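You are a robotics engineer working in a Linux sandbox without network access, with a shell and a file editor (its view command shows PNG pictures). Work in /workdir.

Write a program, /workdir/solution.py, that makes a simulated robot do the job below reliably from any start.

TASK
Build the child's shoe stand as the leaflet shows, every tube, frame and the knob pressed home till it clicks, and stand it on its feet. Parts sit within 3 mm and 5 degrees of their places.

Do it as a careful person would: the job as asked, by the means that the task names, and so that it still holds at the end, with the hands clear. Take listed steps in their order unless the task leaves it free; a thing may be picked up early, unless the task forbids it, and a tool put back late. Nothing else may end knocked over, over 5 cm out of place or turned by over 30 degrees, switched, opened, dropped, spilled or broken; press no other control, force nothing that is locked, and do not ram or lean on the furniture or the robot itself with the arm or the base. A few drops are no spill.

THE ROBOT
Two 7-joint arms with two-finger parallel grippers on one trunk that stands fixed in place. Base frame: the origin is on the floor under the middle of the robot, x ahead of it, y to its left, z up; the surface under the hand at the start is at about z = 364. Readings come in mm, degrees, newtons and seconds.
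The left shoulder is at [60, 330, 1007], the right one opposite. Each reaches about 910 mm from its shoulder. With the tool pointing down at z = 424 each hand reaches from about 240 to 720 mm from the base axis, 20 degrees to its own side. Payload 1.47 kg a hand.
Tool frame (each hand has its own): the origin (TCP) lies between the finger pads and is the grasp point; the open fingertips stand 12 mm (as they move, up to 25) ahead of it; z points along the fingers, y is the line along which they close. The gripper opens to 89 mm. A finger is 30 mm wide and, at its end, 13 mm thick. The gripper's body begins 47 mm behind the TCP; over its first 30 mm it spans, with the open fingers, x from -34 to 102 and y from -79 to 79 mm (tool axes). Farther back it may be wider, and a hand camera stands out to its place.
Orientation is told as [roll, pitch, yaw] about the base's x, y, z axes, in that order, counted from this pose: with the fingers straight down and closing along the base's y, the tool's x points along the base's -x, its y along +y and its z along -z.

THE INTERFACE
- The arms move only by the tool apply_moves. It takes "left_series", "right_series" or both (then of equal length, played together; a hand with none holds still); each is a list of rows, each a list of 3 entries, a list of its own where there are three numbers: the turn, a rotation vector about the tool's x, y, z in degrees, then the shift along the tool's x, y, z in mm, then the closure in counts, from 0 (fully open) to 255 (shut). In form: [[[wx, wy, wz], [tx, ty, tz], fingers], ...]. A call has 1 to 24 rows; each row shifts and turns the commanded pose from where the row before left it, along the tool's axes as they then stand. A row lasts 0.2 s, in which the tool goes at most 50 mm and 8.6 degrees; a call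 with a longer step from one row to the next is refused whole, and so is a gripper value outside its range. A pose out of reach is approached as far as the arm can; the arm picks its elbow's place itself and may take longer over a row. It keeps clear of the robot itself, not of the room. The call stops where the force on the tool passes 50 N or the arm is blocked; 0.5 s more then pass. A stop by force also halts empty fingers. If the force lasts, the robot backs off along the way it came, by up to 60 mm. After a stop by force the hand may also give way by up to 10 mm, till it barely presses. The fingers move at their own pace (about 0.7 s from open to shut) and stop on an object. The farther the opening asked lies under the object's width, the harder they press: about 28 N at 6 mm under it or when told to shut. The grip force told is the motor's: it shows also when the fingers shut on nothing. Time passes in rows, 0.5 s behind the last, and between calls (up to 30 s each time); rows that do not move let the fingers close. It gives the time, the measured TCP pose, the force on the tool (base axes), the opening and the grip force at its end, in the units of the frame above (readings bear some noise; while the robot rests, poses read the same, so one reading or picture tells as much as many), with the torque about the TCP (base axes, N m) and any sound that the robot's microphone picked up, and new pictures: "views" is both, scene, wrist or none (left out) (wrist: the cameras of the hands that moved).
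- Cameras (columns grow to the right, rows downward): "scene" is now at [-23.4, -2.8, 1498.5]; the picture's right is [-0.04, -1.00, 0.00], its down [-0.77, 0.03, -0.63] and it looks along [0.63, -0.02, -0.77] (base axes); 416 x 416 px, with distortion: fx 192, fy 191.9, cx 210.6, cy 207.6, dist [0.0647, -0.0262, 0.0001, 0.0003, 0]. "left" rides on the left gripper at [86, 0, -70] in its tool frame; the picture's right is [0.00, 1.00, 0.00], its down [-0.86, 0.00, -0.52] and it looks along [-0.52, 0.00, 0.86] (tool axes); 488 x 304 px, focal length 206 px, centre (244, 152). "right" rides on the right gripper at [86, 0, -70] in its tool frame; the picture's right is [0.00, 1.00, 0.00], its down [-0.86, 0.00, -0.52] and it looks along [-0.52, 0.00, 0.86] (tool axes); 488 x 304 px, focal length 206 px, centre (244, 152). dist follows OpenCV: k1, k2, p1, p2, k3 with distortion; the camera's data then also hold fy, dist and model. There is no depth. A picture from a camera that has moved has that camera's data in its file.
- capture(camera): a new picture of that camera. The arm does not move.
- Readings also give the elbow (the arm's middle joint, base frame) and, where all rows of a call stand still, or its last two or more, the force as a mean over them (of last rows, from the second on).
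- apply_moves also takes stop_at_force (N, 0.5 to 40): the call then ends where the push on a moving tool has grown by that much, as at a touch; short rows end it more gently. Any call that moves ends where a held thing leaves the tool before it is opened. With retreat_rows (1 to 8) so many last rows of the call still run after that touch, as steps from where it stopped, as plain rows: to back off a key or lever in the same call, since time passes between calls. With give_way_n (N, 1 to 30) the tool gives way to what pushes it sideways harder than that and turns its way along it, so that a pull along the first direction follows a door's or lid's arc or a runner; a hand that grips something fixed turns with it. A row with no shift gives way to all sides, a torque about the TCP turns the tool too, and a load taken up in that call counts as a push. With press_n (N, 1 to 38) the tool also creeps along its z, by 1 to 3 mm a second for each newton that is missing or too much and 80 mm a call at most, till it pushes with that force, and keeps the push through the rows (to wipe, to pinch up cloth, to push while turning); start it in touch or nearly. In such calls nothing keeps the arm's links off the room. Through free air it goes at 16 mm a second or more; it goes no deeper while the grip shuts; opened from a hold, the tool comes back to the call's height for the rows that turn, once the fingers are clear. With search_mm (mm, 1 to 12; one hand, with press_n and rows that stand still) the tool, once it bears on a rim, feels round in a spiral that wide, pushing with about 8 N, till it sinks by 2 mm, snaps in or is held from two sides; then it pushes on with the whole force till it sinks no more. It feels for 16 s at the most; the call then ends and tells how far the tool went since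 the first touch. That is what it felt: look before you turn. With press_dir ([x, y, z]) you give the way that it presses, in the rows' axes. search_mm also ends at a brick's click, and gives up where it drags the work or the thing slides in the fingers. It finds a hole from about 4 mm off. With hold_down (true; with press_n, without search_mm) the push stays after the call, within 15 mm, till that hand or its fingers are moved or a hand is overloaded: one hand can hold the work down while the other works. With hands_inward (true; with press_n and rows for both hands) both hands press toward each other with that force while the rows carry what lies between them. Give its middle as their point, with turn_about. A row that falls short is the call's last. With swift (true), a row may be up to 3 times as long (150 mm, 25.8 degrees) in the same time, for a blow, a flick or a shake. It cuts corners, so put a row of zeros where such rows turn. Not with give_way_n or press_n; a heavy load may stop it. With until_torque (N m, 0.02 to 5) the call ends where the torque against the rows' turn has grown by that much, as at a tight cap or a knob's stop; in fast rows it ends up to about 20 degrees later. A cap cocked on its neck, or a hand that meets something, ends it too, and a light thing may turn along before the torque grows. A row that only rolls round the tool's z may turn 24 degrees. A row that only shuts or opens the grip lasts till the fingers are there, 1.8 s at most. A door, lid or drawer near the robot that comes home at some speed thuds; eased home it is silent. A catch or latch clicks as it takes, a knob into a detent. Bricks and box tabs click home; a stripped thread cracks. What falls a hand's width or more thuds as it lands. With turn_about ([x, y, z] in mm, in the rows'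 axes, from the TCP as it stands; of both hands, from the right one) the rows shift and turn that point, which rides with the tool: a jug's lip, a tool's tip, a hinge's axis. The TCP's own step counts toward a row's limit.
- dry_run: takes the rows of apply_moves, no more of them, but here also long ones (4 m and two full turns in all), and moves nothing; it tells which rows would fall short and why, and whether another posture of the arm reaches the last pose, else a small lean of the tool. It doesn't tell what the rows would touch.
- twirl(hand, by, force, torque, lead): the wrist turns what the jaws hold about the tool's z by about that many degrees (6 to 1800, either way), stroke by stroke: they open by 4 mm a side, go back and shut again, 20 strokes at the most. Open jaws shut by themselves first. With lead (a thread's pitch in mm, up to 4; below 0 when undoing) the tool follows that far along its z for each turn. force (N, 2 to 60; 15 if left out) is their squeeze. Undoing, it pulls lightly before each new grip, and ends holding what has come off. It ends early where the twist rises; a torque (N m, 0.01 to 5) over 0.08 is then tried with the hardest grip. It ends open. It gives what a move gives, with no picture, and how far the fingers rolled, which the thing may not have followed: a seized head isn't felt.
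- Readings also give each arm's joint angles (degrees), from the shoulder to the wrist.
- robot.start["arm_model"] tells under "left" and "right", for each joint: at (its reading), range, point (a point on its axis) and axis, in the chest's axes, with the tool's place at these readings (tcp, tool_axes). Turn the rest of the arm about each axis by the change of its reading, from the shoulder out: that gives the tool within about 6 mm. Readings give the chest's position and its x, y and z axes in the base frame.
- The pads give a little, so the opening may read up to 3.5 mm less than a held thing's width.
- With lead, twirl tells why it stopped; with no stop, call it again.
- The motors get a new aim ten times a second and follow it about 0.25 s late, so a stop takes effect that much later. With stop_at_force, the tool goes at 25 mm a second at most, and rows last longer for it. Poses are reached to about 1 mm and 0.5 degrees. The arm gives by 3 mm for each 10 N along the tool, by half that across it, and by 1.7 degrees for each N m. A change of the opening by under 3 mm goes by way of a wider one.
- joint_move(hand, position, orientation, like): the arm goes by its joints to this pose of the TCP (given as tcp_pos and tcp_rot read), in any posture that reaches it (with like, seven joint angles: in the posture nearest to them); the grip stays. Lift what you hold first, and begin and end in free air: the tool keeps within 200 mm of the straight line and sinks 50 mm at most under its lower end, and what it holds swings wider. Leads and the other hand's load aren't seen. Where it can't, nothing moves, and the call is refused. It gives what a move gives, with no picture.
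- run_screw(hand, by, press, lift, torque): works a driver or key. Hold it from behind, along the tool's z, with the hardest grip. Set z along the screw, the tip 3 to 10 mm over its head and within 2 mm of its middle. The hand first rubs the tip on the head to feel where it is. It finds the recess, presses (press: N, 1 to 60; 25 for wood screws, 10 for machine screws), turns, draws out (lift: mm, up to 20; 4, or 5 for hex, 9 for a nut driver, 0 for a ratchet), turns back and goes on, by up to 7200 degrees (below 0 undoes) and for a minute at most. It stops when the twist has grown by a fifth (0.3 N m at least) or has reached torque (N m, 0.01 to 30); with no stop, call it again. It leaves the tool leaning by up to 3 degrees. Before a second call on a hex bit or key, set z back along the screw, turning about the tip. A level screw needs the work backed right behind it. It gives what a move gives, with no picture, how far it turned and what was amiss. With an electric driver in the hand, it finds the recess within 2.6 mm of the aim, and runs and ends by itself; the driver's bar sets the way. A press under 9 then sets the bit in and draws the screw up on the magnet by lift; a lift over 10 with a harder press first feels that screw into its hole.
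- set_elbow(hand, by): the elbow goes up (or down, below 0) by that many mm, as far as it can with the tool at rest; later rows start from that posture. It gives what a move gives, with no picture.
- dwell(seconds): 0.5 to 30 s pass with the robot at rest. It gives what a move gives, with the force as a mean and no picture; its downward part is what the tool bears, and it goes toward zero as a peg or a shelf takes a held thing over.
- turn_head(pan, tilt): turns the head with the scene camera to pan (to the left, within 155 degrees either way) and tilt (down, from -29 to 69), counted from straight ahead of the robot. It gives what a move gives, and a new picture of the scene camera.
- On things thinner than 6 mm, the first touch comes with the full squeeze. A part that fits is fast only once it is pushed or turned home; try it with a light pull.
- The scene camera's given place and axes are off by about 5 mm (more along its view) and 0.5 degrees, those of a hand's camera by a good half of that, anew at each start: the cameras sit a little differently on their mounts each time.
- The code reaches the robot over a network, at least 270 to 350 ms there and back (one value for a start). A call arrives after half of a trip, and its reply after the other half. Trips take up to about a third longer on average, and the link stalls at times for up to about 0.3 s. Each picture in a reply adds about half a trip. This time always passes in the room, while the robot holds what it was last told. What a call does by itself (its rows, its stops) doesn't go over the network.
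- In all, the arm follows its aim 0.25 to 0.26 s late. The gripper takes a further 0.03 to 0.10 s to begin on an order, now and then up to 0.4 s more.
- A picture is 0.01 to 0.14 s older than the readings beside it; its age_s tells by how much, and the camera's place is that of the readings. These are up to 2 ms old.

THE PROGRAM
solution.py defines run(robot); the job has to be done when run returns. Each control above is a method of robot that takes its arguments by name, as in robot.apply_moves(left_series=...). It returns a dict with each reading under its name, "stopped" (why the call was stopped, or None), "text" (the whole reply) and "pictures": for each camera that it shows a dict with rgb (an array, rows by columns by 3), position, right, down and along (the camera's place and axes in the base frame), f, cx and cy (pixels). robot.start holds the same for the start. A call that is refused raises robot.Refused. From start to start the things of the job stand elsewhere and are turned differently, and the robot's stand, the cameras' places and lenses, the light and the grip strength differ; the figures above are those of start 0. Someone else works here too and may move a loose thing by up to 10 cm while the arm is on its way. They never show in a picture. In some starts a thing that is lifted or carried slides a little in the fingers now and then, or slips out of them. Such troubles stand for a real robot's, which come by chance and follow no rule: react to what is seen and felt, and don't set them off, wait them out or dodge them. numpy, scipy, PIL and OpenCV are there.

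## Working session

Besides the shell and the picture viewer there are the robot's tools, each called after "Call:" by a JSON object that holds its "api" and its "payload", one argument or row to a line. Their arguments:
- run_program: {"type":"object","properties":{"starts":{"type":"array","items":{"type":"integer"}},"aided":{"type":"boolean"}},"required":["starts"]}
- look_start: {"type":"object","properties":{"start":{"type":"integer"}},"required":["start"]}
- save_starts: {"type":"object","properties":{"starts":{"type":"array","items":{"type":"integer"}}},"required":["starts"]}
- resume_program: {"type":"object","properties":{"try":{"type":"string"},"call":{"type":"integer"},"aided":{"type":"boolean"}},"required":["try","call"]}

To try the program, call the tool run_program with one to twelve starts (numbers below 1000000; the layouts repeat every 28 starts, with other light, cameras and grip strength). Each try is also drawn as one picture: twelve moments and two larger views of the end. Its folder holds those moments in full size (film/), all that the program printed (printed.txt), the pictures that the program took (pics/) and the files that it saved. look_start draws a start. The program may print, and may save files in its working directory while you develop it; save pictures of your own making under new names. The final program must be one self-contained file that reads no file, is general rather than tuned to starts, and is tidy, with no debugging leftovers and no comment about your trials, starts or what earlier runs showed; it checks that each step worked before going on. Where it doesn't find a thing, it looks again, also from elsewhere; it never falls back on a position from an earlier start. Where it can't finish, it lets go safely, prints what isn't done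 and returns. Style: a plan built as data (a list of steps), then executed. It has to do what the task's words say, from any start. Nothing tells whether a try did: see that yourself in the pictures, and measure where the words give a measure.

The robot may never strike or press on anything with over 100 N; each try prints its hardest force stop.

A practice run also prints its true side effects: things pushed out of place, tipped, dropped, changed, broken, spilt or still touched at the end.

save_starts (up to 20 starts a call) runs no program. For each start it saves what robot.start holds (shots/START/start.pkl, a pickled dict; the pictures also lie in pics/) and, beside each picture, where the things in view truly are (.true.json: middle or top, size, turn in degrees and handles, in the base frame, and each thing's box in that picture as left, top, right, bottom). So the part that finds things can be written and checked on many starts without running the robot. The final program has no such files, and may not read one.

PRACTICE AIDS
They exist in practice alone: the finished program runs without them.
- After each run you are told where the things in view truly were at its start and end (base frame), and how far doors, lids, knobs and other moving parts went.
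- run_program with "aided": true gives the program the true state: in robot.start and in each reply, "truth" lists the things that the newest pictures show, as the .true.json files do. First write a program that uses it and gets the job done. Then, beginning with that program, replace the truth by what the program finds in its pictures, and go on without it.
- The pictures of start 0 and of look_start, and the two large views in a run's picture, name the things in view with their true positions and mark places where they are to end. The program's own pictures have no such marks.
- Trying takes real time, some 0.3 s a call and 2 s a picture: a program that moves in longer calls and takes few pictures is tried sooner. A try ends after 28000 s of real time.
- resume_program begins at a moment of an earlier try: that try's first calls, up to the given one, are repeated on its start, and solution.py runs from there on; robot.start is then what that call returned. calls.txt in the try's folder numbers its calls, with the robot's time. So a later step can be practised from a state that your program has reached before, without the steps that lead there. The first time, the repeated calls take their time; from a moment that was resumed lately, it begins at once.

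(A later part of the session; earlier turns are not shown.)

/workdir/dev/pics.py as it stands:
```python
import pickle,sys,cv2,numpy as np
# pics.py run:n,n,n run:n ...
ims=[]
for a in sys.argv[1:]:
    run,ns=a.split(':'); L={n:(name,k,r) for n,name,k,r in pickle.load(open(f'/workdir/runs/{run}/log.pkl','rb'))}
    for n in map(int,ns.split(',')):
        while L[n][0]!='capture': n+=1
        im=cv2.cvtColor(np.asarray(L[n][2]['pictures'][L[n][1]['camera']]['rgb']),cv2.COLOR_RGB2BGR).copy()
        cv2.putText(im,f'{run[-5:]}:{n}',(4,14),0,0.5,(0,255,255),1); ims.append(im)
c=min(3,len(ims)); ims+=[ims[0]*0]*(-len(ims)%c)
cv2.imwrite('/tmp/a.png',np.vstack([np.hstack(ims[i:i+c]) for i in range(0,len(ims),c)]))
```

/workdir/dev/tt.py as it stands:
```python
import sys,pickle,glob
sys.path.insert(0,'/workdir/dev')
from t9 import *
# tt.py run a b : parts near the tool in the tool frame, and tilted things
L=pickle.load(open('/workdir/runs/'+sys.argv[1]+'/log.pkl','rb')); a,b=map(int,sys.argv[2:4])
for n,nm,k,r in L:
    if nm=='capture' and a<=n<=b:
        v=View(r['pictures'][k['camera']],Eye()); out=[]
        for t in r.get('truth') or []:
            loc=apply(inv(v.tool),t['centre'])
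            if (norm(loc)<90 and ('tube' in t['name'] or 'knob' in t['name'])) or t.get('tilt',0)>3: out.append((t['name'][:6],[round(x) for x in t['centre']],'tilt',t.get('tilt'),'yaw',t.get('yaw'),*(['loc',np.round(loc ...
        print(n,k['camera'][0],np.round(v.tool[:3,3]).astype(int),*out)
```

Call:
{"api": "run_program", "payload": {
  "starts": [2,3,4,5,6,7,8,9,10,11,12,13],
  "aided": true
}}

```text
start 2: the program ran to its end; ended at 897 s after 422 calls; force stops 0; side effects: none; picture: runs/026_start2/film.png
truly, at the start (base frame, mm): blue side frame middle [695.0, -86.0, 750.0], turned -91.0 degrees; shelf tube middle [639.0, 90.0, 815.0], turned -85.0 degrees; shelf tube middle [635.0, 136.0, 815.0], turned -85.0 degrees; shelf tube middle [632.0, 183.0, 815.0], turned -85.0 degrees; shelf tube middle [628.0, 230.0, 815.0], turned -85.0 degrees; handrail tube middle [624.0, 277.0, 815.0], turned -85.0 degrees; white middle frame middle [848.0, 151.0, 755.0], turned -91.0 degrees; shelf tube middle [654.0, -268.0, 815.0], turned -85.0 degrees; shelf tube middle [658.0, -315.0, 815.0], turned -85.0 degrees; shelf tube middle [662.0, -362.0, 815.0], turned -85.0 degrees; shelf tube middle [665.0, -408.0, 815.0], turned -85.0 degrees; handrail tube middle [669.0, -455.0, 815.0], turned -85.0 degrees; red side frame middle [837.0, -329.0, 755.0], turned -91.0 degrees; hanging knob middle [617.0, -301.0, 782.0], turned 140.0 degrees; parts board middle [632.0, -364.0, 753.0], turned -85.0 degrees
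truly, at the end (base frame, mm): blue side frame middle [695.0, -72.0, 750.0], turned -172.0 degrees; shelf tube middle [572.0, -17.0, 747.0], turned -44.0 degrees; shelf tube middle [768.0, -13.0, 818.0], turned -169.0 degrees; shelf tube middle [667.0, -124.0, 818.0], turned -178.0 degrees; shelf tube middle [654.0, -29.0, 818.0], turned -172.0 degrees; handrail tube middle [586.0, -87.0, 818.0], turned -119.0 degrees; white middle frame middle [695.0, -72.0, 891.0], turned -172.0 degrees; shelf tube middle [768.0, -13.0, 964.0], turned -1.0 degrees; shelf tube middle [781.0, -108.0, 964.0], turned -127.0 degrees; shelf tube middle [970.0, 100.0, 746.0], turned -27.0 degrees; shelf tube middle [667.0, -124.0, 964.0], turned -131.0 degrees; handrail tube middle [586.0, -87.0, 964.0], turned -66.0 degrees; red side frame middle [695.0, -72.0, 1037.0], turned -172.0 degrees; hanging knob middle [586.0, -87.0, 1055.0], turned 159.0 degrees
The shoe stand is built and stands on its feet.

start 3: the program ran to its end; ended at 983 s after 494 calls; force stops 0; side effects: none; picture: runs/026_start3/film.png
truly, at the start (base frame, mm): blue side frame middle [685.0, -9.0, 750.0], turned -3.0 degrees; shelf tube middle [626.0, 188.0, 815.0], turned -100.0 degrees; shelf tube middle [634.0, 234.0, 815.0], turned -100.0 degrees; shelf tube middle [643.0, 280.0, 815.0], turned -100.0 degrees; shelf tube middle [651.0, 326.0, 815.0], turned -100.0 degrees; handrail tube middle [660.0, 373.0, 815.0], turned -100.0 degrees; white middle frame middle [808.0, 245.0, 755.0], turned -90.0 degrees; shelf tube middle [669.0, -185.0, 815.0], turned -92.0 degrees; shelf tube middle [668.0, -232.0, 815.0], turned -92.0 degrees; shelf tube middle [666.0, -279.0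, 815.0], turned -92.0 degrees; shelf tube middle [664.0, -326.0, 815.0], turned -92.0 degrees; handrail tube middle [662.0, -372.0, 815.0], turned -92.0 degrees; red side frame middle [857.0, -258.0, 755.0], turned -106.0 degrees; hanging knob middle [600.0, -192.0, 782.0], turned -137.0 degrees
truly, at the end (base frame, mm): blue side frame middle [627.0, -38.0, 750.0], turned -173.0 degrees; shelf tube middle [713.0, -75.0, 818.0], turned -170.0 degrees; shelf tube middle [563.0, 166.0, 746.0], turned 78.0 degrees; shelf tube middle [598.0, -90.0, 818.0], turned 171.0 degrees; shelf tube middle [586.0, 5.0, 818.0], turned -179.0 degrees; handrail tube middle [518.0, -52.0, 818.0], turned -127.0 degrees; white middle frame middle [627.0, -38.0, 891.0], turned -173.0 degrees; shelf tube middle [700.0, 20.0, 964.0], turned -120.0 degrees; shelf tube middle [712.0, -75.0, 964.0], turned -128.0 degrees; shelf tube middle [586.0, 5.0, 964.0], turned -116.0 degrees; shelf tube middle [556.0, -7.0, 897.0], turned -149.0 degrees; handrail tube middle [518.0, -52.0, 964.0], turned -60.0 degrees; red side frame middle [627.0, -38.0, 1037.0], turned -173.0 degrees; hanging knob middle [518.0, -52.0, 1055.0], turned -50.0 degrees; parts board middle [636.0, -277.0, 753.0], turned -92.0 degrees; parts board middle [613.0, 286.0, 753.0], turned -100.0 degrees
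The shoe stand is built and stands on its feet.

start 4: the program ran to its end; ended at 820 s after 420 calls; force stops 0; side effects: none; picture: runs/026_start4/film.png
truly, at the start (base frame, mm): blue side frame middle [687.0, -67.0, 750.0], turned -88.0 degrees; shelf tube middle [675.0, 154.0, 815.0], turned -86.0 degrees; shelf tube middle [671.0, 201.0, 815.0], turned -86.0 degrees; shelf tube middle [668.0, 247.0, 815.0], turned -86.0 degrees; shelf tube middle [664.0, 294.0, 815.0], turned -86.0 degrees; handrail tube middle [661.0, 341.0, 815.0], turned -86.0 degrees; white middle frame middle [828.0, 178.0, 755.0], turned -88.0 degrees; shelf tube middle [663.0, -245.0, 815.0], turned -92.0 degrees; shelf tube middle [661.0, -292.0, 815.0], turned -92.0 degrees; shelf tube middle [660.0, -339.0, 815.0], turned -92.0 degrees; shelf tube middle [658.0, -386.0, 815.0], turned -92.0 degrees; handrail tube middle [657.0, -432.0, 815.0], turned -92.0 degrees; red side frame middle [842.0, -302.0, 755.0], turned -88.0 degrees; hanging knob middle [603.0, -432.0, 782.0], turned 146.0 degrees
truly, at the end (base frame, mm): blue side frame middle [661.0, -50.0, 750.0], turned -176.0 degrees; shelf tube middle [744.0, -93.0, 818.0], turned -178.0 degrees; shelf tube middle [737.0, 3.0, 818.0], turned -172.0 degrees; shelf tube middle [515.0, 51.0, 746.0], turned 150.0 degrees; shelf tube middle [622.0, -5.0, 818.0], turned -175.0 degrees; handrail tube middle [551.0, -58.0, 818.0], turned -122.0 degrees; white middle frame middle [661.0, -50.0, 891.0], turned -176.0 degrees; shelf tube middle [737.0, 3.0, 964.0], turned -121.0 degrees; shelf tube middle [744.0, -93.0, 964.0], turned -127.0 degrees; shelf tube middle [622.0, -5.0, 964.0], turned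 -117.0 degrees; shelf tube middle [629.0, -101.0, 964.0], turned -124.0 degrees; handrail tube middle [551.0, -58.0, 964.0], turned 153.0 degrees; red side frame middle [661.0, -50.0, 1037.0], turned -176.0 degrees; hanging knob middle [551.0, -58.0, 1055.0], turned 120.0 degrees; parts board middle [630.0, -338.0, 753.0], turned -92.0 degrees
The shoe stand is built and stands on its feet.

start 5: the program ran to its end; ended at 1015 s after 537 calls; force stops 0; side effects: kidrack knob on the floor; picture: runs/026_start5/film.png
truly, at the start (base frame, mm): blue side frame middle [675.0, -51.0, 750.0], turned -93.0 degrees; shelf tube middle [648.0, 134.0, 815.0], turned -84.0 degrees; shelf tube middle [643.0, 181.0, 815.0], turned -84.0 degrees; shelf tube middle [639.0, 228.0, 815.0], turned -84.0 degrees; shelf tube middle [634.0, 274.0, 815.0], turned -84.0 degrees; handrail tube middle [629.0, 321.0, 815.0], turned -84.0 degrees; white middle frame middle [835.0, 181.0, 755.0], turned -93.0 degrees; shelf tube middle [660.0, -231.0, 815.0], turned -90.0 degrees; shelf tube middle [660.0, -278.0, 815.0], turned -90.0 degrees; shelf tube middle [660.0, -325.0, 815.0], turned -90.0 degrees; shelf tube middle [660.0, -372.0, 815.0], turned -90.0 degrees; handrail tube middle [660.0, -419.0, 815.0], turned -90.0 degrees; red side frame middle [826.0, -342.0, 755.0], turned 71.0 degrees; hanging knob middle [597.0, -419.0, 782.0], turned 46.0 degrees
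truly, at the end (base frame, mm): blue side frame middle [692.0, -54.0, 750.0], turned -178.0 degrees; shelf tube middle [774.0, -99.0, 818.0], turned -179.0 degrees; shelf tube middle [770.0, -3.0, 818.0], turned -174.0 degrees; shelf tube middle [659.0, -104.0, 818.0], turned 177.0 degrees; shelf tube middle [655.0, -8.0, 818.0], turned -130.0 degrees; handrail tube middle [582.0, -59.0, 818.0], turned -126.0 degrees; white middle frame middle [692.0, -54.0, 891.0], turned -178.0 degrees; shelf tube middle [774.0, -99.0, 964.0], turned -131.0 degrees; shelf tube middle [655.0, -8.0, 964.0], turned -120.0 degrees; shelf tube middle [659.0, -104.0, 964.0], turned -128.0 degrees; handrail tube middle [582.0, -59.0, 964.0], turned -61.0 degrees; red side frame middle [692.0, -54.0, 1037.0], turned -177.0 degrees; parts board middle [630.0, -325.0, 753.0], turned -90.0 degrees
Stopped: the knob was not found. Not done: press the knob on.

start 6: the program ran to its end; ended at 753 s after 394 calls; force stops 0; side effects: none; picture: runs/026_start6/film.png
truly, at the start (base frame, mm): blue side frame middle [673.0, 6.0, 750.0], turned -90.0 degrees; shelf tube middle [662.0, 183.0, 815.0], turned -92.0 degrees; shelf tube middle [664.0, 229.0, 815.0], turned -92.0 degrees; shelf tube middle [666.0, 276.0, 815.0], turned -92.0 degrees; shelf tube middle [668.0, 323.0, 815.0], turned -92.0 degrees; handrail tube middle [670.0, 370.0, 815.0], turned -92.0 degrees; white middle frame middle [820.0, 247.0, 755.0], turned -90.0 degrees; shelf tube middle [660.0, -181.0, 815.0], turned -90.0 degrees; shelf tube middle [660.0, -228.0, 815.0], turned -90.0 degrees; shelf tube middle [660.0, -275.0, 815.0], turned -90.0 degrees; shelf tube middle [660.0,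 -322.0, 815.0], turned -90.0 degrees; handrail tube middle [660.0, -369.0, 815.0], turned -90.0 degrees; red side frame middle [823.0, -233.0, 755.0], turned -90.0 degrees; hanging knob middle [591.0, -298.0, 782.0], turned 74.0 degrees; parts board middle [636.0, 278.0, 753.0], turned -92.0 degrees
truly, at the end (base frame, mm): blue side frame middle [697.0, -6.0, 750.0], turned -180.0 degrees; shelf tube middle [777.0, -54.0, 818.0], turned -178.0 degrees; shelf tube middle [777.0, 42.0, 818.0], turned -172.0 degrees; shelf tube middle [662.0, -54.0, 818.0], turned 177.0 degrees; shelf tube middle [662.0, 42.0, 818.0], turned -176.0 degrees; handrail tube middle [587.0, -6.0, 818.0], turned -150.0 degrees; white middle frame middle [697.0, -6.0, 891.0], turned 180.0 degrees; shelf tube middle [777.0, 42.0, 964.0], turned -3.0 degrees; shelf tube middle [662.0, 42.0, 964.0], turned -118.0 degrees; shelf tube middle [662.0, -54.0, 964.0], turned -125.0 degrees; handrail tube middle [587.0, -6.0, 964.0], turned -58.0 degrees; red side frame middle [697.0, -6.0, 1037.0], turned -180.0 degrees; hanging knob middle [587.0, -6.0, 1055.0], turned 165.0 degrees; parts board middle [630.0, -275.0, 753.0], turned -90.0 degrees; parts board middle [636.0, 278.0, 753.0], turned -92.0 degrees
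The shoe stand is built and stands on its feet.

start 7: the program ran to its end; ended at 820 s after 416 calls; force stops 1, the hardest at 50 N; side effects: none; picture: runs/026_start7/film.png
truly, at the start (base frame, mm): blue side frame middle [677.0, -9.0, 750.0], turned -87.0 degrees; shelf tube middle [622.0, 177.0, 815.0], turned -96.0 degrees; shelf tube middle [626.0, 223.0, 815.0], turned -96.0 degrees; shelf tube middle [631.0, 270.0, 815.0], turned -96.0 degrees; shelf tube middle [636.0, 317.0, 815.0], turned -96.0 degrees; handrail tube middle [641.0, 364.0, 815.0], turned -96.0 degrees; white middle frame middle [817.0, 309.0, 755.0], turned 102.0 degrees; shelf tube middle [660.0, -181.0, 815.0], turned -90.0 degrees; shelf tube middle [660.0, -228.0, 815.0], turned -90.0 degrees; shelf tube middle [660.0, -275.0, 815.0], turned -90.0 degrees; shelf tube middle [660.0, -322.0, 815.0], turned -90.0 degrees; handrail tube middle [660.0, -369.0, 815.0], turned -90.0 degrees; red side frame middle [840.0, -350.0, 755.0], turned -96.0 degrees; hanging knob middle [606.0, -272.0, 782.0], turned -4.0 degrees
truly, at the end (base frame, mm): blue side frame middle [676.0, 7.0, 750.0], turned 179.0 degrees; shelf tube middle [623.0, 405.0, 747.0], turned -90.0 degrees; shelf tube middle [757.0, 55.0, 818.0], turned -172.0 degrees; shelf tube middle [641.0, -40.0, 818.0], turned 178.0 degrees; shelf tube middle [642.0, 56.0, 818.0], turned -175.0 degrees; handrail tube middle [566.0, 8.0, 818.0], turned -122.0 degrees; white middle frame middle [676.0, 7.0, 891.0], turned 180.0 degrees; shelf tube middle [756.0, 55.0, 964.0], turned -1.0 degrees; shelf tube middle [756.0, -41.0, 964.0], turned -128.0 degrees; shelf tube middle [718.0, -509.0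, 746.0], turned -45.0 degrees; shelf tube middle [641.0, -40.0, 964.0], turned -123.0 degrees; handrail tube middle [566.0, 8.0, 964.0], turned -57.0 degrees; red side frame middle [676.0, 7.0, 1037.0], turned 180.0 degrees; hanging knob middle [566.0, 8.0, 1055.0], turned 33.0 degrees; parts board middle [630.0, -275.0, 753.0], turned -90.0 degrees; parts board middle [602.0, 273.0, 753.0], turned -96.0 degrees
The shoe stand is built and stands on its feet.

start 8: the program ran to its end; ended at 834 s after 436 calls; force stops 0; side effects: none; picture: runs/026_start8/film.png
truly, at the start (base frame, mm): blue side frame middle [617.0, 24.0, 750.0], turned 88.0 degrees; shelf tube middle [624.0, 200.0, 815.0], turned -98.0 degrees; shelf tube middle [630.0, 247.0, 815.0], turned -98.0 degrees; shelf tube middle [637.0, 293.0, 815.0], turned -98.0 degrees; shelf tube middle [644.0, 340.0, 815.0], turned -98.0 degrees; handrail tube middle [651.0, 386.0, 815.0], turned -98.0 degrees; white middle frame middle [840.0, 191.0, 755.0], turned 97.0 degrees; shelf tube middle [660.0, -168.0, 815.0], turned -85.0 degrees; shelf tube middle [664.0, -215.0, 815.0], turned -85.0 degrees; shelf tube middle [668.0, -262.0, 815.0], turned -85.0 degrees; shelf tube middle [672.0, -309.0, 815.0], turned -85.0 degrees; handrail tube middle [676.0, -355.0, 815.0], turned -85.0 degrees; red side frame middle [808.0, -235.0, 755.0], turned -90.0 degrees; hanging knob middle [628.0, -258.0, 782.0], turned -179.0 degrees
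truly, at the end (base frame, mm): blue side frame middle [649.0, -13.0, 750.0], turned -170.0 degrees; shelf tube middle [736.0, -47.0, 818.0], turned -179.0 degrees; shelf tube middle [720.0, 48.0, 818.0], turned -147.0 degrees; shelf tube middle [623.0, -66.0, 818.0], turned 175.0 degrees; shelf tube middle [607.0, 28.0, 818.0], turned -178.0 degrees; handrail tube middle [541.0, -32.0, 818.0], turned -126.0 degrees; white middle frame middle [649.0, -13.0, 891.0], turned -170.0 degrees; shelf tube middle [720.0, 47.0, 964.0], turned -120.0 degrees; shelf tube middle [736.0, -47.0, 964.0], turned -127.0 degrees; shelf tube middle [607.0, 28.0, 964.0], turned -117.0 degrees; shelf tube middle [584.0, 20.0, 756.0], turned -21.0 degrees; handrail tube middle [541.0, -32.0, 964.0], turned -57.0 degrees; red side frame middle [649.0, -13.0, 1037.0], turned -170.0 degrees; hanging knob middle [541.0, -32.0, 1055.0], turned 126.0 degrees; parts board middle [642.0, -266.0, 753.0], turned -87.0 degrees; parts board middle [607.0, 298.0, 753.0], turned -98.0 degrees
The shoe stand is built and stands on its feet.

start 9: the program ran to its end; ended at 1366 s after 681 calls; force stops 0; side effects: none; picture: runs/026_start9/film.png
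truly, at the start (base frame, mm): blue side frame middle [691.0, -96.0, 750.0], turned -88.0 degrees; shelf tube middle [658.0, 83.0, 815.0], turned -91.0 degrees; shelf tube middle [659.0, 130.0, 815.0], turned -91.0 degrees; shelf tube middle [660.0, 177.0, 815.0], turned -91.0 degrees; shelf tube middle [661.0, 224.0, 815.0], turned -91.0 degrees; handrail tube middle [662.0, 271.0, 815.0], turned -91.0 degrees; white middle frame middle [830.0, 150.0, 755.0], turned -88.0 degrees; shelf tube middle [673.0, -270.0, 815.0], turned -92.0 degrees; shelf tube middle [671.0, -317.0, 815.0], turned -92.0 degrees; shelf tube middle [669.0, -364.0, 815.0], turned -92.0 degrees; shelf tube middle [668.0, -411.0, 815.0], turned -92.0 degrees; handrail tube middle [666.0, -458.0, 815.0], turned -92.0 degrees; red side frame middle [847.0, -330.0, 755.0], turned -88.0 degrees; hanging knob middle [621.0, -302.0, 782.0], turned -141.0 degrees; parts board middle [640.0, -363.0, 753.0], turned -92.0 degrees
truly, at the end (base frame, mm): blue side frame middle [572.0, -46.0, 750.0], turned 141.0 degrees; shelf tube middle [604.0, -134.0, 818.0], turned 138.0 degrees; shelf tube middle [665.0, -60.0, 818.0], turned 142.0 degrees; shelf tube middle [711.0, 292.0, 746.0], turned 22.0 degrees; shelf tube middle [576.0, 13.0, 818.0], turned 139.0 degrees; handrail tube middle [487.0, 24.0, 818.0], turned -167.0 degrees; white middle frame middle [572.0, -46.0, 891.0], turned 141.0 degrees; shelf tube middle [665.0, -60.0, 964.0], turned -166.0 degrees; shelf tube middle [604.0, -134.0, 964.0], turned -172.0 degrees; shelf tube middle [576.0, 13.0, 964.0], turned -165.0 degrees; shelf tube middle [515.0, -61.0, 964.0], turned -171.0 degrees; handrail tube middle [487.0, 24.0, 964.0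], turned -13.0 degrees; red side frame middle [572.0, -46.0, 1037.0], turned 141.0 degrees; hanging knob middle [576.0, -206.0, 755.0], turned 113.0 degrees; parts board middle [639.0, -363.0, 753.0], turned -92.0 degrees
Stopped: the knob did not click home. Not done: press the knob on.

start 10: the program ran to its end; ended at 995 s after 496 calls; force stops 0; side effects: none; picture: runs/026_start10/film.png
truly, at the start (base frame, mm): blue side frame middle [660.0, 5.0, 750.0], turned -90.0 degrees; shelf tube middle [651.0, 186.0, 815.0], turned -94.0 degrees; shelf tube middle [654.0, 233.0, 815.0], turned -94.0 degrees; shelf tube middle [657.0, 280.0, 815.0], turned -94.0 degrees; shelf tube middle [660.0, 327.0, 815.0], turned -94.0 degrees; handrail tube middle [663.0, 374.0, 815.0], turned -94.0 degrees; white middle frame middle [835.0, 283.0, 755.0], turned 86.0 degrees; shelf tube middle [677.0, -175.0, 815.0], turned -92.0 degrees; shelf tube middle [675.0, -222.0, 815.0], turned -92.0 degrees; shelf tube middle [674.0, -269.0, 815.0], turned -92.0 degrees; shelf tube middle [672.0, -316.0, 815.0], turned -92.0 degrees; handrail tube middle [671.0, -363.0, 815.0], turned -92.0 degrees; red side frame middle [808.0, -235.0, 755.0], turned -90.0 degrees; hanging knob middle [632.0, -333.0, 782.0], turned 56.0 degrees
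truly, at the end (base frame, mm): blue side frame middle [670.0, 7.0, 750.0], turned -178.0 degrees; shelf tube middle [752.0, -37.0, 818.0], turned -175.0 degrees; shelf tube middle [748.0, 58.0, 818.0], turned -169.0 degrees; shelf tube middle [637.0, -42.0, 818.0], turned -179.0 degrees; shelf tube middle [668.0, 424.0, 747.0], turned -124.0 degrees; handrail tube middle [560.0, 3.0, 818.0], turned -117.0 degrees; white middle frame middle [670.0, 7.0, 891.0], turned -178.0 degrees; shelf tube middle [867.0, -82.0, 747.0], turned -57.0 degrees; shelf tube middle [752.0, -37.0, 964.0], turned -128.0 degrees; shelf tube middle [633.0, 54.0, 964.0], turned -118.0 degrees; shelf tube middle [637.0, -42.0, 964.0], turned -125.0 degrees; handrail tube middle [560.0, 3.0, 964.0], turned -57.0 degrees; red side frame middle [670.0, 7.0, 1037.0], turned -178.0 degrees; hanging knob middle [560.0, 3.0, 1055.0], turned -151.0 degrees; parts board middle [644.0, -268.0, 753.0], turned -92.0 degrees; parts board middle [627.0, 282.0, 753.0], turned -94.0 degrees
The shoe stand is built and stands on its feet.

start 11: the program ran to its end; ended at 938 s after 488 calls; force stops 0; side effects: kidrack knob on the floor; picture: runs/026_start11/film.png
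truly, at the start (base frame, mm): blue side frame middle [665.0, -12.0, 750.0], turned -89.0 degrees; shelf tube middle [666.0, 190.0, 815.0], turned -88.0 degrees; shelf tube middle [665.0, 237.0, 815.0], turned -88.0 degrees; shelf tube middle [664.0, 284.0, 815.0], turned -88.0 degrees; shelf tube middle [662.0, 331.0, 815.0], turned -88.0 degrees; handrail tube middle [661.0, 378.0, 815.0], turned -88.0 degrees; white middle frame middle [807.0, 232.0, 755.0], turned -89.0 degrees; shelf tube middle [660.0, -181.0, 815.0], turned -90.0 degrees; shelf tube middle [660.0, -228.0, 815.0], turned -90.0 degrees; shelf tube middle [660.0, -275.0, 815.0], turned -90.0 degrees; shelf tube middle [660.0, -322.0, 815.0], turned -90.0 degrees; handrail tube middle [660.0, -369.0, 815.0], turned -90.0 degrees; red side frame middle [819.0, -248.0, 755.0], turned -89.0 degrees; hanging knob middle [584.0, -170.0, 782.0], turned 85.0 degrees
truly, at the end (base frame, mm): blue side frame middle [686.0, 0.0, 750.0], turned 180.0 degrees; shelf tube middle [766.0, 48.0, 818.0], turned -172.0 degrees; shelf tube middle [651.0, -48.0, 818.0], turned 177.0 degrees; shelf tube middle [651.0, 48.0, 818.0], turned -176.0 degrees; handrail tube middle [576.0, 0.0, 818.0], turned 32.0 degrees; white middle frame middle [686.0, 0.0, 891.0], turned 180.0 degrees; shelf tube middle [766.0, 48.0, 964.0], turned -3.0 degrees; shelf tube middle [819.0, -505.0, 746.0], turned 156.0 degrees; shelf tube middle [651.0, 48.0, 964.0], turned -118.0 degrees; shelf tube middle [651.0, -48.0, 964.0], turned -124.0 degrees; handrail tube middle [576.0, 0.0, 964.0], turned -57.0 degrees; red side frame middle [686.0, 0.0, 1037.0], turned 180.0 degrees; parts board middle [630.0, -275.0, 753.0], turned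 -90.0 degrees; parts board middle [633.0, 283.0, 753.0], turned -88.0 degrees
Stopped: the knob was not found. Not done: press the knob on.

start 12: the program ran to its end; ended at 991 s after 495 calls; force stops 0; side effects: none; picture: runs/026_start12/film.png
truly, at the start (base frame, mm): blue side frame middle [686.0, 11.0, 750.0], turned -95.0 degrees; shelf tube middle [674.0, 204.0, 815.0], turned -87.0 degrees; shelf tube middle [672.0, 251.0, 815.0], turned -87.0 degrees; shelf tube middle [670.0, 298.0, 815.0], turned -87.0 degrees; shelf tube middle [667.0, 345.0, 815.0], turned -87.0 degrees; handrail tube middle [665.0, 392.0, 815.0], turned -87.0 degrees; white middle frame middle [852.0, 239.0, 755.0], turned -95.0 degrees; shelf tube middle [669.0, -178.0, 815.0], turned -93.0 degrees; shelf tube middle [667.0, -225.0, 815.0], turned -93.0 degrees; shelf tube middle [664.0, -272.0, 815.0], turned -93.0 degrees; shelf tube middle [661.0, -319.0, 815.0], turned -93.0 degrees; handrail tube middle [659.0, -366.0, 815.0], turned -93.0 degrees; red side frame middle [815.0, -240.0, 755.0], turned -95.0 degrees; hanging knob middle [598.0, -258.0, 782.0], turned -128.0 degrees
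truly, at the end (base frame, mm): blue side frame middle [703.0, 7.0, 750.0], turned -180.0 degrees; shelf tube middle [618.0, 11.0, 760.0], turned 175.0 degrees; shelf tube middle [782.0, 56.0, 818.0], turned -171.0 degrees; shelf tube middle [668.0, -41.0, 818.0], turned 179.0 degrees; shelf tube middle [667.0, 55.0, 818.0], turned -174.0 degrees; handrail tube middle [592.0, 7.0, 818.0], turned -121.0 degrees; white middle frame middle [703.0, 7.0, 891.0], turned -180.0 degrees; shelf tube middle [782.0, 56.0, 964.0], turned 2.0 degrees; shelf tube middle [783.0, -40.0, 964.0], turned -129.0 degrees; shelf tube middle [640.0, 100.0, 747.0], turned -79.0 degrees; shelf tube middle [668.0, -41.0, 964.0], turned -125.0 degrees; handrail tube middle [592.0, 7.0, 964.0], turned -58.0 degrees; red side frame middle [703.0, 7.0, 1037.0], turned -180.0 degrees; hanging knob middle [592.0, 7.0, 1055.0], turned 166.0 degrees; parts board middle [635.0, -270.0, 753.0], turned -93.0 degrees; parts board middle [639.0, 296.0, 753.0], turned -87.0 degrees
The shoe stand is built and stands on its feet.

start 13: the program ran to its end; ended at 891 s after 450 calls; force stops 0; side effects: none; picture: runs/026_start13/film.png
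truly, at the start (base frame, mm): blue side frame middle [681.0, 7.0, 750.0], turned -90.0 degrees; shelf tube middle [640.0, 204.0, 815.0], turned -95.0 degrees; shelf tube middle [644.0, 251.0, 815.0], turned -95.0 degrees; shelf tube middle [648.0, 298.0, 815.0], turned -95.0 degrees; shelf tube middle [652.0, 345.0, 815.0], turned -95.0 degrees; handrail tube middle [656.0, 391.0, 815.0], turned -95.0 degrees; white middle frame middle [828.0, 247.0, 755.0], turned -90.0 degrees; shelf tube middle [667.0, -180.0, 815.0], turned -90.0 degrees; shelf tube middle [667.0, -227.0, 815.0], turned -90.0 degrees; shelf tube middle [667.0, -274.0, 815.0], turned -90.0 degrees; shelf tube middle [666.0, -321.0, 815.0], turned -90.0 degrees; handrail tube middle [666.0, -368.0, 815.0], turned -90.0 degrees; red side frame middle [830.0, -233.0, 755.0], turned -90.0 degrees; hanging knob middle [602.0, -314.0, 782.0], turned 179.0 degrees
truly, at the end (base frame, mm): blue side frame middle [699.0, -1.0, 750.0], turned 178.0 degrees; shelf tube middle [777.0, -52.0, 818.0], turned -180.0 degrees; shelf tube middle [677.0, 6.0, 759.0], turned -166.0 degrees; shelf tube middle [662.0, -48.0, 818.0], turned 178.0 degrees; shelf tube middle [666.0, 48.0, 818.0], turned -174.0 degrees; handrail tube middle [589.0, 3.0, 818.0], turned -121.0 degrees; white middle frame middle [699.0, -1.0, 891.0], turned 178.0 degrees; shelf tube middle [781.0, 44.0, 964.0], turned -2.0 degrees; shelf tube middle [777.0, -52.0, 964.0], turned -129.0 degrees; shelf tube middle [666.0, 48.0, 964.0], turned -118.0 degrees; shelf tube middle [662.0, -48.0, 964.0], turned 148.0 degrees; handrail tube middle [589.0, 3.0, 964.0], turned -58.0 degrees; red side frame middle [699.0, -1.0, 1037.0], turned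 178.0 degrees; hanging knob middle [589.0, 3.0, 1055.0], turned -104.0 degrees; parts board middle [636.0, -274.0, 753.0], turned -90.0 degrees; parts board middle [618.0, 300.0, 753.0], turned -95.0 degrees
The shoe stand is built and stands on its feet.
```

```bash
cd /workdir; for r in runs/026_start{2,3,4,7,8,10,11,12,13}; do echo "--- $r"; grep -E "PIVOT|TROUBLE|handover|gauge|GAVE|STOP" $r/log.txt | grep -v "sank and" | cut -c1-105 | head -11; done
```

```text
--- runs/026_start2
PIVOT 20 15
TROUBLE 60 the right arm did not get there (out of reach)
  handover 0.0 12.8 [-0.58 -0.45  0.28 -0.27  0.13  0.28] [ 0.1 -0.4  0.3] [76.6, -19.4, -37.2, 121.6, 96
TROUBLE 72 the left hand did not get hold of a shelf tube
  handover 0.1 12.8 [ 0.33 -0.09  0.01 -0.02  0.12  0.06] [0.  0.2 1. ] [73.8, -18.6, -35.1, 121.8, 96.3,
TROUBLE 83 the left hand did not get hold of a shelf tube
  handover 0.0 12.8 [ 0.46 -0.05  0.34 -0.22 -0.18  0.16] [-0.9  0.1  0.1] [73.6, -19.0, -34.8, 122.0, 97
TROUBLE 94 the left hand did not get hold of a shelf tube
  handover 0.3 12.8 [ 0.33 -0.62 -0.07  0.11  0.06  0.04] [-0.7  0.   0. ] [71.7, -18.4, -33.4, 122.0, 95
TROUBLE 104 the left hand did not get hold of a shelf tube
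GAVE UP the left hand did not get hold of a shelf tube
--- runs/026_start3
PIVOT -15 0
TROUBLE 92 a shelf tube went past its place
  handover 13.7 12.9 [ 0.59 -3.51 -2.18  0.17  0.49 -0.61] [ 3.8 -1.7  2.5] [-74.4, 32.4, 108.5, 131.4, -
TROUBLE 116 the end of a shelf tube was not felt
  handover 12.9 12.9 [-0.28 -0.28  0.68  0.05  0.05  0.38] [-0.4  0.1  0.3] [21.0, -4.4, -3.7, 116.0, 90.
  gauge -0.52 [-0.2  0.4  1.2]
TROUBLE 140 a shelf tube went past its place
  handover 12.6 12.9 [-0.86 -0.01  0.08  0.09  0.17 -0.09] [ 1.2 -0.7  0.4] [16.0, -6.7, 2.0, 117.5, 90.4
  gauge -11.59 [0.9 0.5 1.2]
TROUBLE 187 a shelf tube went past its place
  handover 0.2 12.6 [ 0.68 -0.38 -0.74  0.42  0.15 -0.09] [-0.2 -0.2  0.5] [37.7, -4.1, -17.6, 115.2, 90.
--- runs/026_start4
PIVOT 10 25
TROUBLE 104 a shelf tube went past its place
  handover 0.1 12.7 [ 0.53 -0.15 -0.04  0.07 -0.2   0.03] [-0.1  0.7 -1. ] [-29.9, 1.5, 37.5, 106.4, 79.7
TROUBLE 114 the right hand did not get hold of a shelf tube
  handover 0.1 12.7 [ 0.13  0.05 -0.09 -0.35 -0.1  -0.09] [1.  0.1 0.5] [-28.8, 1.1, 35.9, 106.1, 80.1, 6
TROUBLE 127 the right hand did not get hold of a shelf tube
  handover 0.0 12.7 [-0.03 -0.47 -0.9  -0.17  0.38 -0.27] [ 0.8 -0.4 -0.8] [-30.4, 2.1, 38.0, 105.8, 79.9
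TROUBLE 141 the right hand did not get hold of a shelf tube
  handover 0.1 12.7 [ 0.01 -0.14 -0.1   0.   -0.1  -0.05] [ 0.4  0.5 -0.8] [-29.7, 1.4, 37.4, 106.5, 80.0
TROUBLE 154 the right hand did not get hold of a shelf tube
GAVE UP the right hand did not get hold of a shelf tube
--- runs/026_start7
PIVOT 5 0
TROUBLE 70 a shelf tube did not click home
  handover 0.0 12.7 [ 1.62  1.46 -0.02  0.25 -0.47 -0.23] [-1.  -1.1 -5. ] [-15.5, -6.7, 30.8, 115.9, 93.
TROUBLE 80 the right hand did not get hold of a shelf tube
  handover 0.2 12.5 [ 0.22 -0.23 -0.54 -0.34 -0.11 -0.06] [-0.3 -1.6 -2.8] [-13.1, -6.4, 28.8, 116.0, 92.
TROUBLE 92 the right hand did not get hold of a shelf tube
  handover 0.0 12.5 [-0.18  0.17 -0.53  0.26  0.27 -0.01] [ 0.2 -0.8  0.5] [-11.2, -6.2, 27.4, 115.9, 91.
TROUBLE 105 the right hand did not get hold of a shelf tube
  handover 0.0 12.5 [ 0.18  0.44 -0.49  0.18 -0.04 -0.08] [0.5 0.2 0.3] [-12.2, -6.0, 28.1, 115.9, 92.1, 
TROUBLE 117 the right hand did not get hold of a shelf tube
   # 121 STOP stopped in row 24 (left hand): the force on the tool passed its limit at 50 N (the readings
--- runs/026_start8
PIVOT 0 18
TROUBLE 80 a shelf tube went past its place
  handover 12.5 12.8 [0.06 0.16 0.71 0.36 0.26 0.21] [0.3 0.6 0.5] [-23.5, -9.6, 35.3, 117.4, 91.9, 50.2,
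  gauge 7.1 [1.2 0.5 1.1]
PIVOT -15 0
TROUBLE 241 a shelf tube went past its place
  handover 13.2 12.7 [ 0.47 -2.72 -0.07  0.59  0.13 -0.27] [-1.6  2.6 -8. ] [1.3, -4.3, 14.1, 115.2, 93.3
TROUBLE 257 the end of a shelf tube was not felt
  handover 12.7 13.2 [ 0.36 -0.72 -0.88  0.26  0.07  0.17] [ 0.2 -0.2  1.4] [28.1, -6.9, -9.8, 117.6, 89.
   # 270 STOP stopped in row 16 (right hand): the held thing left the tool; the commanded pose is now the
TROUBLE 270 a shelf tube slipped from the fingers
--- runs/026_start10
PIVOT 20 15
TROUBLE 104 a shelf tube went past its place
  handover 0.3 13.0 [ 0.14  0.3  -0.04  0.18 -0.19 -0.13] [-0.4 -0.3  0.4] [-12.0, -0.4, 20.6, 108.1, 81.
TROUBLE 114 the right hand did not get hold of a shelf tube
  handover 0.1 13.0 [ 0.07 -0.91  0.5   0.36 -0.07  0.13] [ 0.7 -0.4 -0.7] [-10.1, -0.4, 19.4, 108.3, 81.
TROUBLE 124 the right hand did not get hold of a shelf tube
  handover 0.0 13.0 [-0.44 -0.75 -0.25  0.12 -0.4  -0.24] [-0.2  0.1  0. ] [-10.6, -0.5, 19.4, 108.3, 81.
TROUBLE 135 the right hand did not get hold of a shelf tube
  handover 0.0 13.0 [-0.08 -0.37  0.   -0.32 -0.2   0.1 ] [ 1.   0.  -0.2] [-11.0, -0.3, 19.9, 108.4, 81.
TROUBLE 147 the right hand did not get hold of a shelf tube
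GAVE UP the right hand did not get hold of a shelf tube
--- runs/026_start11
PIVOT -15 0
TROUBLE 126 a handrail tube went past its place
  handover 17.6 18.1 [ 0.51  2.21 -1.91 -0.41 -0.28 -0.19] [ 1.3 -2.2  0.1] [-22.4, 5.6, 34.8, 105.4, 80.
  gauge -9.43 [ 0.3 -0.3  0.6]
PIVOT 15 10
TROUBLE 205 the right arm did not get there (out of reach)
  handover 0.0 13.1 [ 2.16  3.06 -0.74 -0.02  0.13  0.16] [2.5 1.3 5.2] [-84.9, 22.4, 114.1, 119.1, 70.4,
TROUBLE 217 the left hand did not get hold of a shelf tube
  handover 0.2 12.6 [ 2.3   1.75 -1.06 -0.19  0.01 -0.13] [2.9 2.  3.2] [-84.6, 24.3, 114.6, 119.6, 68.8,
TROUBLE 230 the left hand did not get hold of a shelf tube
  handover 0.0 12.5 [ 2.23 -0.45 -0.52 -0.26  0.27 -0.08] [2.3 1.6 1. ] [-83.4, 23.5, 113.1, 118.8, 69.2,
--- runs/026_start12
PIVOT 10 25
TROUBLE 66 a shelf tube went past its place
  handover 0.1 13.1 [ 0.91  0.38  0.61  0.1   0.05 -0.06] [ 0.5 -0.7 -0.6] [-20.7, -9.0, 31.6, 117.5, 91.
TROUBLE 77 the right hand did not get hold of a shelf tube
  handover 0.0 13.1 [ 0.29 -0.22 -0.24  0.03  0.05 -0.03] [-0.6 -0.5 -0.6] [-21.4, -10.2, 32.3, 117.9, 91
TROUBLE 89 the right hand did not get hold of a shelf tube
  handover 0.3 13.1 [ 0.26 -0.22  0.75 -0.09  0.04  0.2 ] [ 0.4 -0.7 -3. ] [-20.4, -10.3, 30.6, 118.7, 92
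TROUBLE 102 the right hand did not get hold of a shelf tube
  handover 0.1 13.1 [ 0.51  0.71  0.02  0.22 -0.15  0.  ] [0.5 0.1 0.4] [-19.6, -9.3, 31.0, 118.0, 91.6, 
TROUBLE 115 the right hand did not get hold of a shelf tube
GAVE UP the right hand did not get hold of a shelf tube
--- runs/026_start13
PIVOT -8 5
TROUBLE 87 a shelf tube did not click home
  handover 13.1 12.6 [-0.24 -2.07 -1.11 -0.31 -0.04 -0.35] [ 2.8 -0.8  2.4] [-21.6, -5.9, 35.8, 114.5, 89
TROUBLE 104 the end of a shelf tube was not felt
  handover 12.8 12.7 [-0.38  0.15 -0.91  0.56 -0.27  0.08] [-1.7  0.   0.1] [29.7, -5.3, -11.8, 116.3, 90
  gauge -7.04 [0.5 0.3 0.3]
TROUBLE 137 a shelf tube did not click home
  handover 12.9 12.8 [ 0.11 -1.29  0.26 -0.27 -0.15  0.12] [ 1.  -1.   1.1] [18.0, -5.2, 0.5, 116.0, 90.4
TROUBLE 153 the end of a shelf tube was not felt
  handover 12.6 12.9 [ 0.15 -0.52 -0.5   0.23  0.22  0.23] [-1.3 -0.7  0.8] [62.7, -6.1, -42.9, 116.0, 88
  gauge -1.75 [0.3 0.3 1.5]
```

```bash
cd /workdir; for r in runs/026_start{2,3,4,6,7,8,10,12,13,9}; do echo "--- $r"; awk '/^== 14/,0' $r/log.txt | grep -E "TROUBLE|knobs|took|press |search|regrip|spotted" | grep -v "^==" | cut -c1-150 | head -9; done
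```

```text
--- runs/026_start2
  took knob 27.7 [ 0.04 -1.41 -0.06  0.19  0.   -0.25]
TROUBLE 389 the knob slipped from the fingers
knobs [([618.0, -297.0, 782.0], 25, 1.0, 0), ([616.0, -297.0, 782.0], 36, 1.0, 0), ([617.0, -296.0, 782.0], 36, 1.0, 0)]
  took knob 27.7 [-0.43  0.1  -0.32  0.03  0.1  -0.09]
  press 10 [0.03 0.35 0.22] [-1.2 -0.3  0.6] 27.7 1
--- runs/026_start3
  took knob 27.0 [ 0.21  0.05 -0.41 -0.19  0.2  -0.3 ]
TROUBLE 461 the knob slipped from the fingers
knobs [([600.0, -237.0, 779.0], 33, 1.0, 79), ([598.0, -236.0, 779.0], 31, 1.0, 79), ([600.0, -237.0, 779.0], 32, 0.86, 79)]
  took knob 27.4 [ 1.7  -0.86  0.01  0.4  -0.   -0.23]
  press 10 [-0.16 -0.3   0.98] [ 0.5 -0.2  0.5] 27.4 1
--- runs/026_start4
  took knob 27.5 [ 0.39  0.23  3.47 -0.19  0.1  -0.02]
TROUBLE 373 the knob slipped from the fingers
knobs []
knobs [([616.0, -364.0, 779.0], 40, 0.89, 79), ([616.0, -363.0, 779.0], 37, 0.84, 79), ([617.0, -363.0, 779.0], 30, 0.7, 79)]
  took knob 26.8 [-0.94  1.33  1.17 -0.2   0.1   0.48]
  press 10 [ 0.3  -0.8   1.62] [-0.4  1.   1.3] 26.8 1
--- runs/026_start6
  took knob 26.9 [ 1.58  0.22  0.82 -0.   -0.1   0.28]
TROUBLE 348 the knob slipped from the fingers
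knobs []
knobs [([603.0, -323.0, 779.0], 46, 1.0, 79), ([603.0, -323.0, 779.0], 43, 1.0, 79), ([603.0, -324.0, 779.0], 35, 0.8, 79)]
  took knob 27.3 [-1.36  1.55  0.17 -0.2  -0.1  -0.21]
  press 10 [-0.26  0.25  1.86] [0.2 0.3 1.4] 27.3 1
--- runs/026_start7
  took knob 27.4 [ 0.35  0.07 -0.12 -0.02 -0.3   0.05]
TROUBLE 372 the knob slipped from the fingers
knobs []
knobs [([636.0, -268.0, 779.0], 46, 1.0, 79), ([636.0, -269.0, 779.0], 44, 1.0, 79), ([636.0, -269.0, 779.0], 42, 0.95, 79)]
  took knob 26.9 [-2.01  0.58  0.11 -0.1  -0.    0.09]
  press 10 [-0.26  0.21  1.04] [0.1 0.8 0.6] 26.9 1
--- runs/026_start8
  took knob 27.1 [-0.73 -0.9   1.08 -0.15 -0.1   0.12]
TROUBLE 401 the knob slipped from the fingers
knobs [([634.0, -182.0, 779.0], 25, 1.0, 79), ([633.0, -184.0, 779.0], 34, 1.0, 79), ([628.0, -181.0, 782.0], 28, 0.78, 0)]
  took knob 27.2 [ 0.06  0.45 -1.28 -0.26  0.1  -0.12]
  press 10 [ 0.31 -1.21  1.36] [-0.3  0.2  0.8] 26.8 1
--- runs/026_start10
  took knob 27.1 [ 0.63 -0.   -0.28 -0.19  0.2  -0.02]
TROUBLE 450 the knob slipped from the fingers
knobs []
knobs [([620.0, -355.0, 779.0], 45, 0.98, 79), ([620.0, -355.0, 779.0], 39, 1.0, 79), ([620.0, -355.0, 779.0], 40, 0.93, 79)]
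  took knob 26.6 [-2.1   0.51  0.17  0.1   0.2   0.1 ]
  press 10 [-0.99 -0.51  1.73] [0.4 0.  0.8] 26.6 1
--- runs/026_start12
  took knob 27.5 [ 0.11  1.   -0.19  0.33  0.1  -0.09]
TROUBLE 448 the knob slipped from the fingers
knobs []
knobs [([635.0, -251.0, 779.0], 39, 0.85, 79), ([634.0, -251.0, 779.0], 45, 1.0, 79), ([635.0, -250.0, 779.0], 30, 0.7, 79)]
  took knob 27.4 [-0.58  0.05  0.31 -0.1  -0.3   0.1 ]
  press 10 [1.22 0.57 1.29] [ 0.1 -0.8  0.3] 27.4 1
--- runs/026_start13
  took knob 26.8 [-1.31 -1.1  -0.67 -0.11 -0.2  -0.26]
TROUBLE 403 the knob slipped from the fingers
knobs []
knobs [([633.0, -292.0, 779.0], 45, 0.98, 79), ([632.0, -292.0, 779.0], 41, 0.93, 79), ([633.0, -292.0, 779.0], 41, 0.91, 79)]
  took knob 27.6 [-0.41  0.85  1.01 -0.2  -0.3  -0.23]
  press 10 [0.22 0.88 0.9 ] [-0.2 -0.5  1.9] 27.6 1
--- runs/026_start9
  took knob 26.9 [-0.74 -0.38  0.26  0.23  0.   -0.09]
TROUBLE 409 the knob slipped from the fingers
knobs [([546.0, -247.0, 752.0], 32, 1.0, 79), ([547.0, -246.0, 752.0], 31, 0.94, 79)]
  took knob 27.1 [ 0.6  -1.4  -0.39 -0.1  -0.   -0.24]
  press 10 [-0.51 -0.37 13.17] [ 0.6 -0.4  1.6] 26.8 0
  press 10 [ 0.29 -1.12 13.36] [ 0.1 -1.9  1.3] 26.8 0
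  search [-1.81 -2.22  2.66] [-0.7  0.2  0.9] 0
  press 10 [-1.12 -0.23 14.35] [1.2 0.6 1.9] 26.8 0
  search [1.68 0.27 3.25] [-0.3 -0.2  1.7] 0
```

```bash
cd /workdir; awk '/^== 14/,0' runs/026_start9/log.txt | cut -c1-120 | sed -n 6,34p; python dev/tt.py 026_start9 412 470 | cut -c1-230 | sed 's/(.shelf[^)]*)//'; python dev/pics.py 026_start9:425,430,436,442,448,456
```

```text
TROUBLE 409 the knob slipped from the fingers
  recover knob 0.4 [ 559.71  -75.39 1118.36 -179.9   -19.9    26.7 ]
   see knob 9 0.25 [ 5.    1.34 -0.  ]
knobs [([546.0, -247.0, 752.0], 32, 1.0, 79), ([547.0, -246.0, 752.0], 31, 0.94, 79)]
  find knob [ 562.92  -72.39 1057.  ] [ 530.88 -246.44  749.6     0.     79.     -2.82] 32 1.0
   see knob 39 0.91 [ 0.06 -0.04  0.84]
  took knob 27.1 [ 0.6  -1.4  -0.39 -0.1  -0.   -0.24]
   see red 249 0.89 [-0.45 -0.45  0.09]
  press 10 [-0.51 -0.37 13.17] [ 0.6 -0.4  1.6] 26.8 0
   see red 243 0.87 [-0.09 -0.22 -0.02]
  press 10 [ 0.29 -1.12 13.36] [ 0.1 -1.9  1.3] 26.8 0
   # 446 STOP stopped in row 3 (right hand): it sank and bears again, or is held from two sides; the commanded pose is n
  search [-1.81 -2.22  2.66] [-0.7  0.2  0.9] 0
   see red 257 0.88 [ 3.56 -0.43 -0.75]
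  press 10 [-1.12 -0.23 14.35] [1.2 0.6 1.9] 26.8 0
   # 452 STOP stopped in row 3 (right hand): it sank and bears again, or is held from two sides; the commanded pose is n
  search [1.68 0.27 3.25] [-0.3 -0.2  1.7] 0
   see red 235 0.88 [ 0.99 -0.73 -1.28]
  press 10 [-0.27  1.23 12.94] [1.1 0.6 1.2] 26.8 0
   # 459 STOP stopped in row 3 (right hand): it sank and bears again, or is held from two sides; the commanded pose is n
  search [1.43 0.33 1.64] [ 0.3 -0.5  1.7] 0
   see red 266 0.85 [-0.72 -3.16 -0.82]
  press 10 [ 0.04  0.73 15.04] [ 0.6 -0.7  1.2] 26.8 0
   # 467 STOP stopped in row 3 (right hand): it sank and bears again, or is held from two sides; the commanded pose is n
  search [ 2.34 -2.17  3.94] [0.1 0.4 1.9] 0
   see red 224 0.84 [ 1.52 -0.46  0.07]
  press 10 [-0.65 -0.29 12.25] [ 1.9 -0.9  1. ] 26.8 0
   # 474 STOP stopped in row 3 (right hand): it sank and bears again, or is held from two sides; the commanded pose is n
  search [ 1.35 -2.69  1.25] [ 0.1 -0.6  1.6] 0
416 r [ 557  -75 1136]  ('hangin', [545, -246, 752], 'tilt', 79, 'yaw', 102.0)
419 r [ 526  -92 1240]  ('hangin', [545, -246, 752], 'tilt', 79, 'yaw', 102.0)
422 r [ 515 -220 1241]  ('hangin', [545, -246, 752], 'tilt', 79, 'yaw', 102.0)
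425 r [ 416  -24 1242]  ('hangin', [545, -246, 752], 'tilt', 79, 'yaw', 102.0)
428 r [ 552 -247  824]  ('hangin', [545, -246, 752], 'tilt', 79, 'yaw', 102.0, 'loc', [-7, -1, 72])
436 r [ 551  -81 1110]  ('hangin', [561, -72, 1097], 'tilt', 14, 'yaw', 164.0, 'loc', [-11, -3, 15])
443 r [ 551  -78 1111]  ('hangin', [561, -70, 1098], 'tilt', 14, 'yaw', 164.0, 'loc', [-10, -3, 15])
449 r [ 552  -78 1110]  ('hangin', [562, -70, 1097], 'tilt', 13, 'yaw', 164.0, 'loc', [-10, -3, 15])
455 r [ 549  -77 1109]  ('hangin', [559, -68, 1097], 'tilt', 14, 'yaw', 165.0, 'loc', [-10, -3, 15])
462 r [ 547  -74 1110]  ('hangin', [556, -65, 1096], 'tilt', 14, 'yaw', 164.0, 'loc', [-10, -4, 16])
470 r [ 547  -69 1110]  ('hangin', [559, -59, 1098], 'tilt', 15, 'yaw', 165.0, 'loc', [-11, -3, 16])
```

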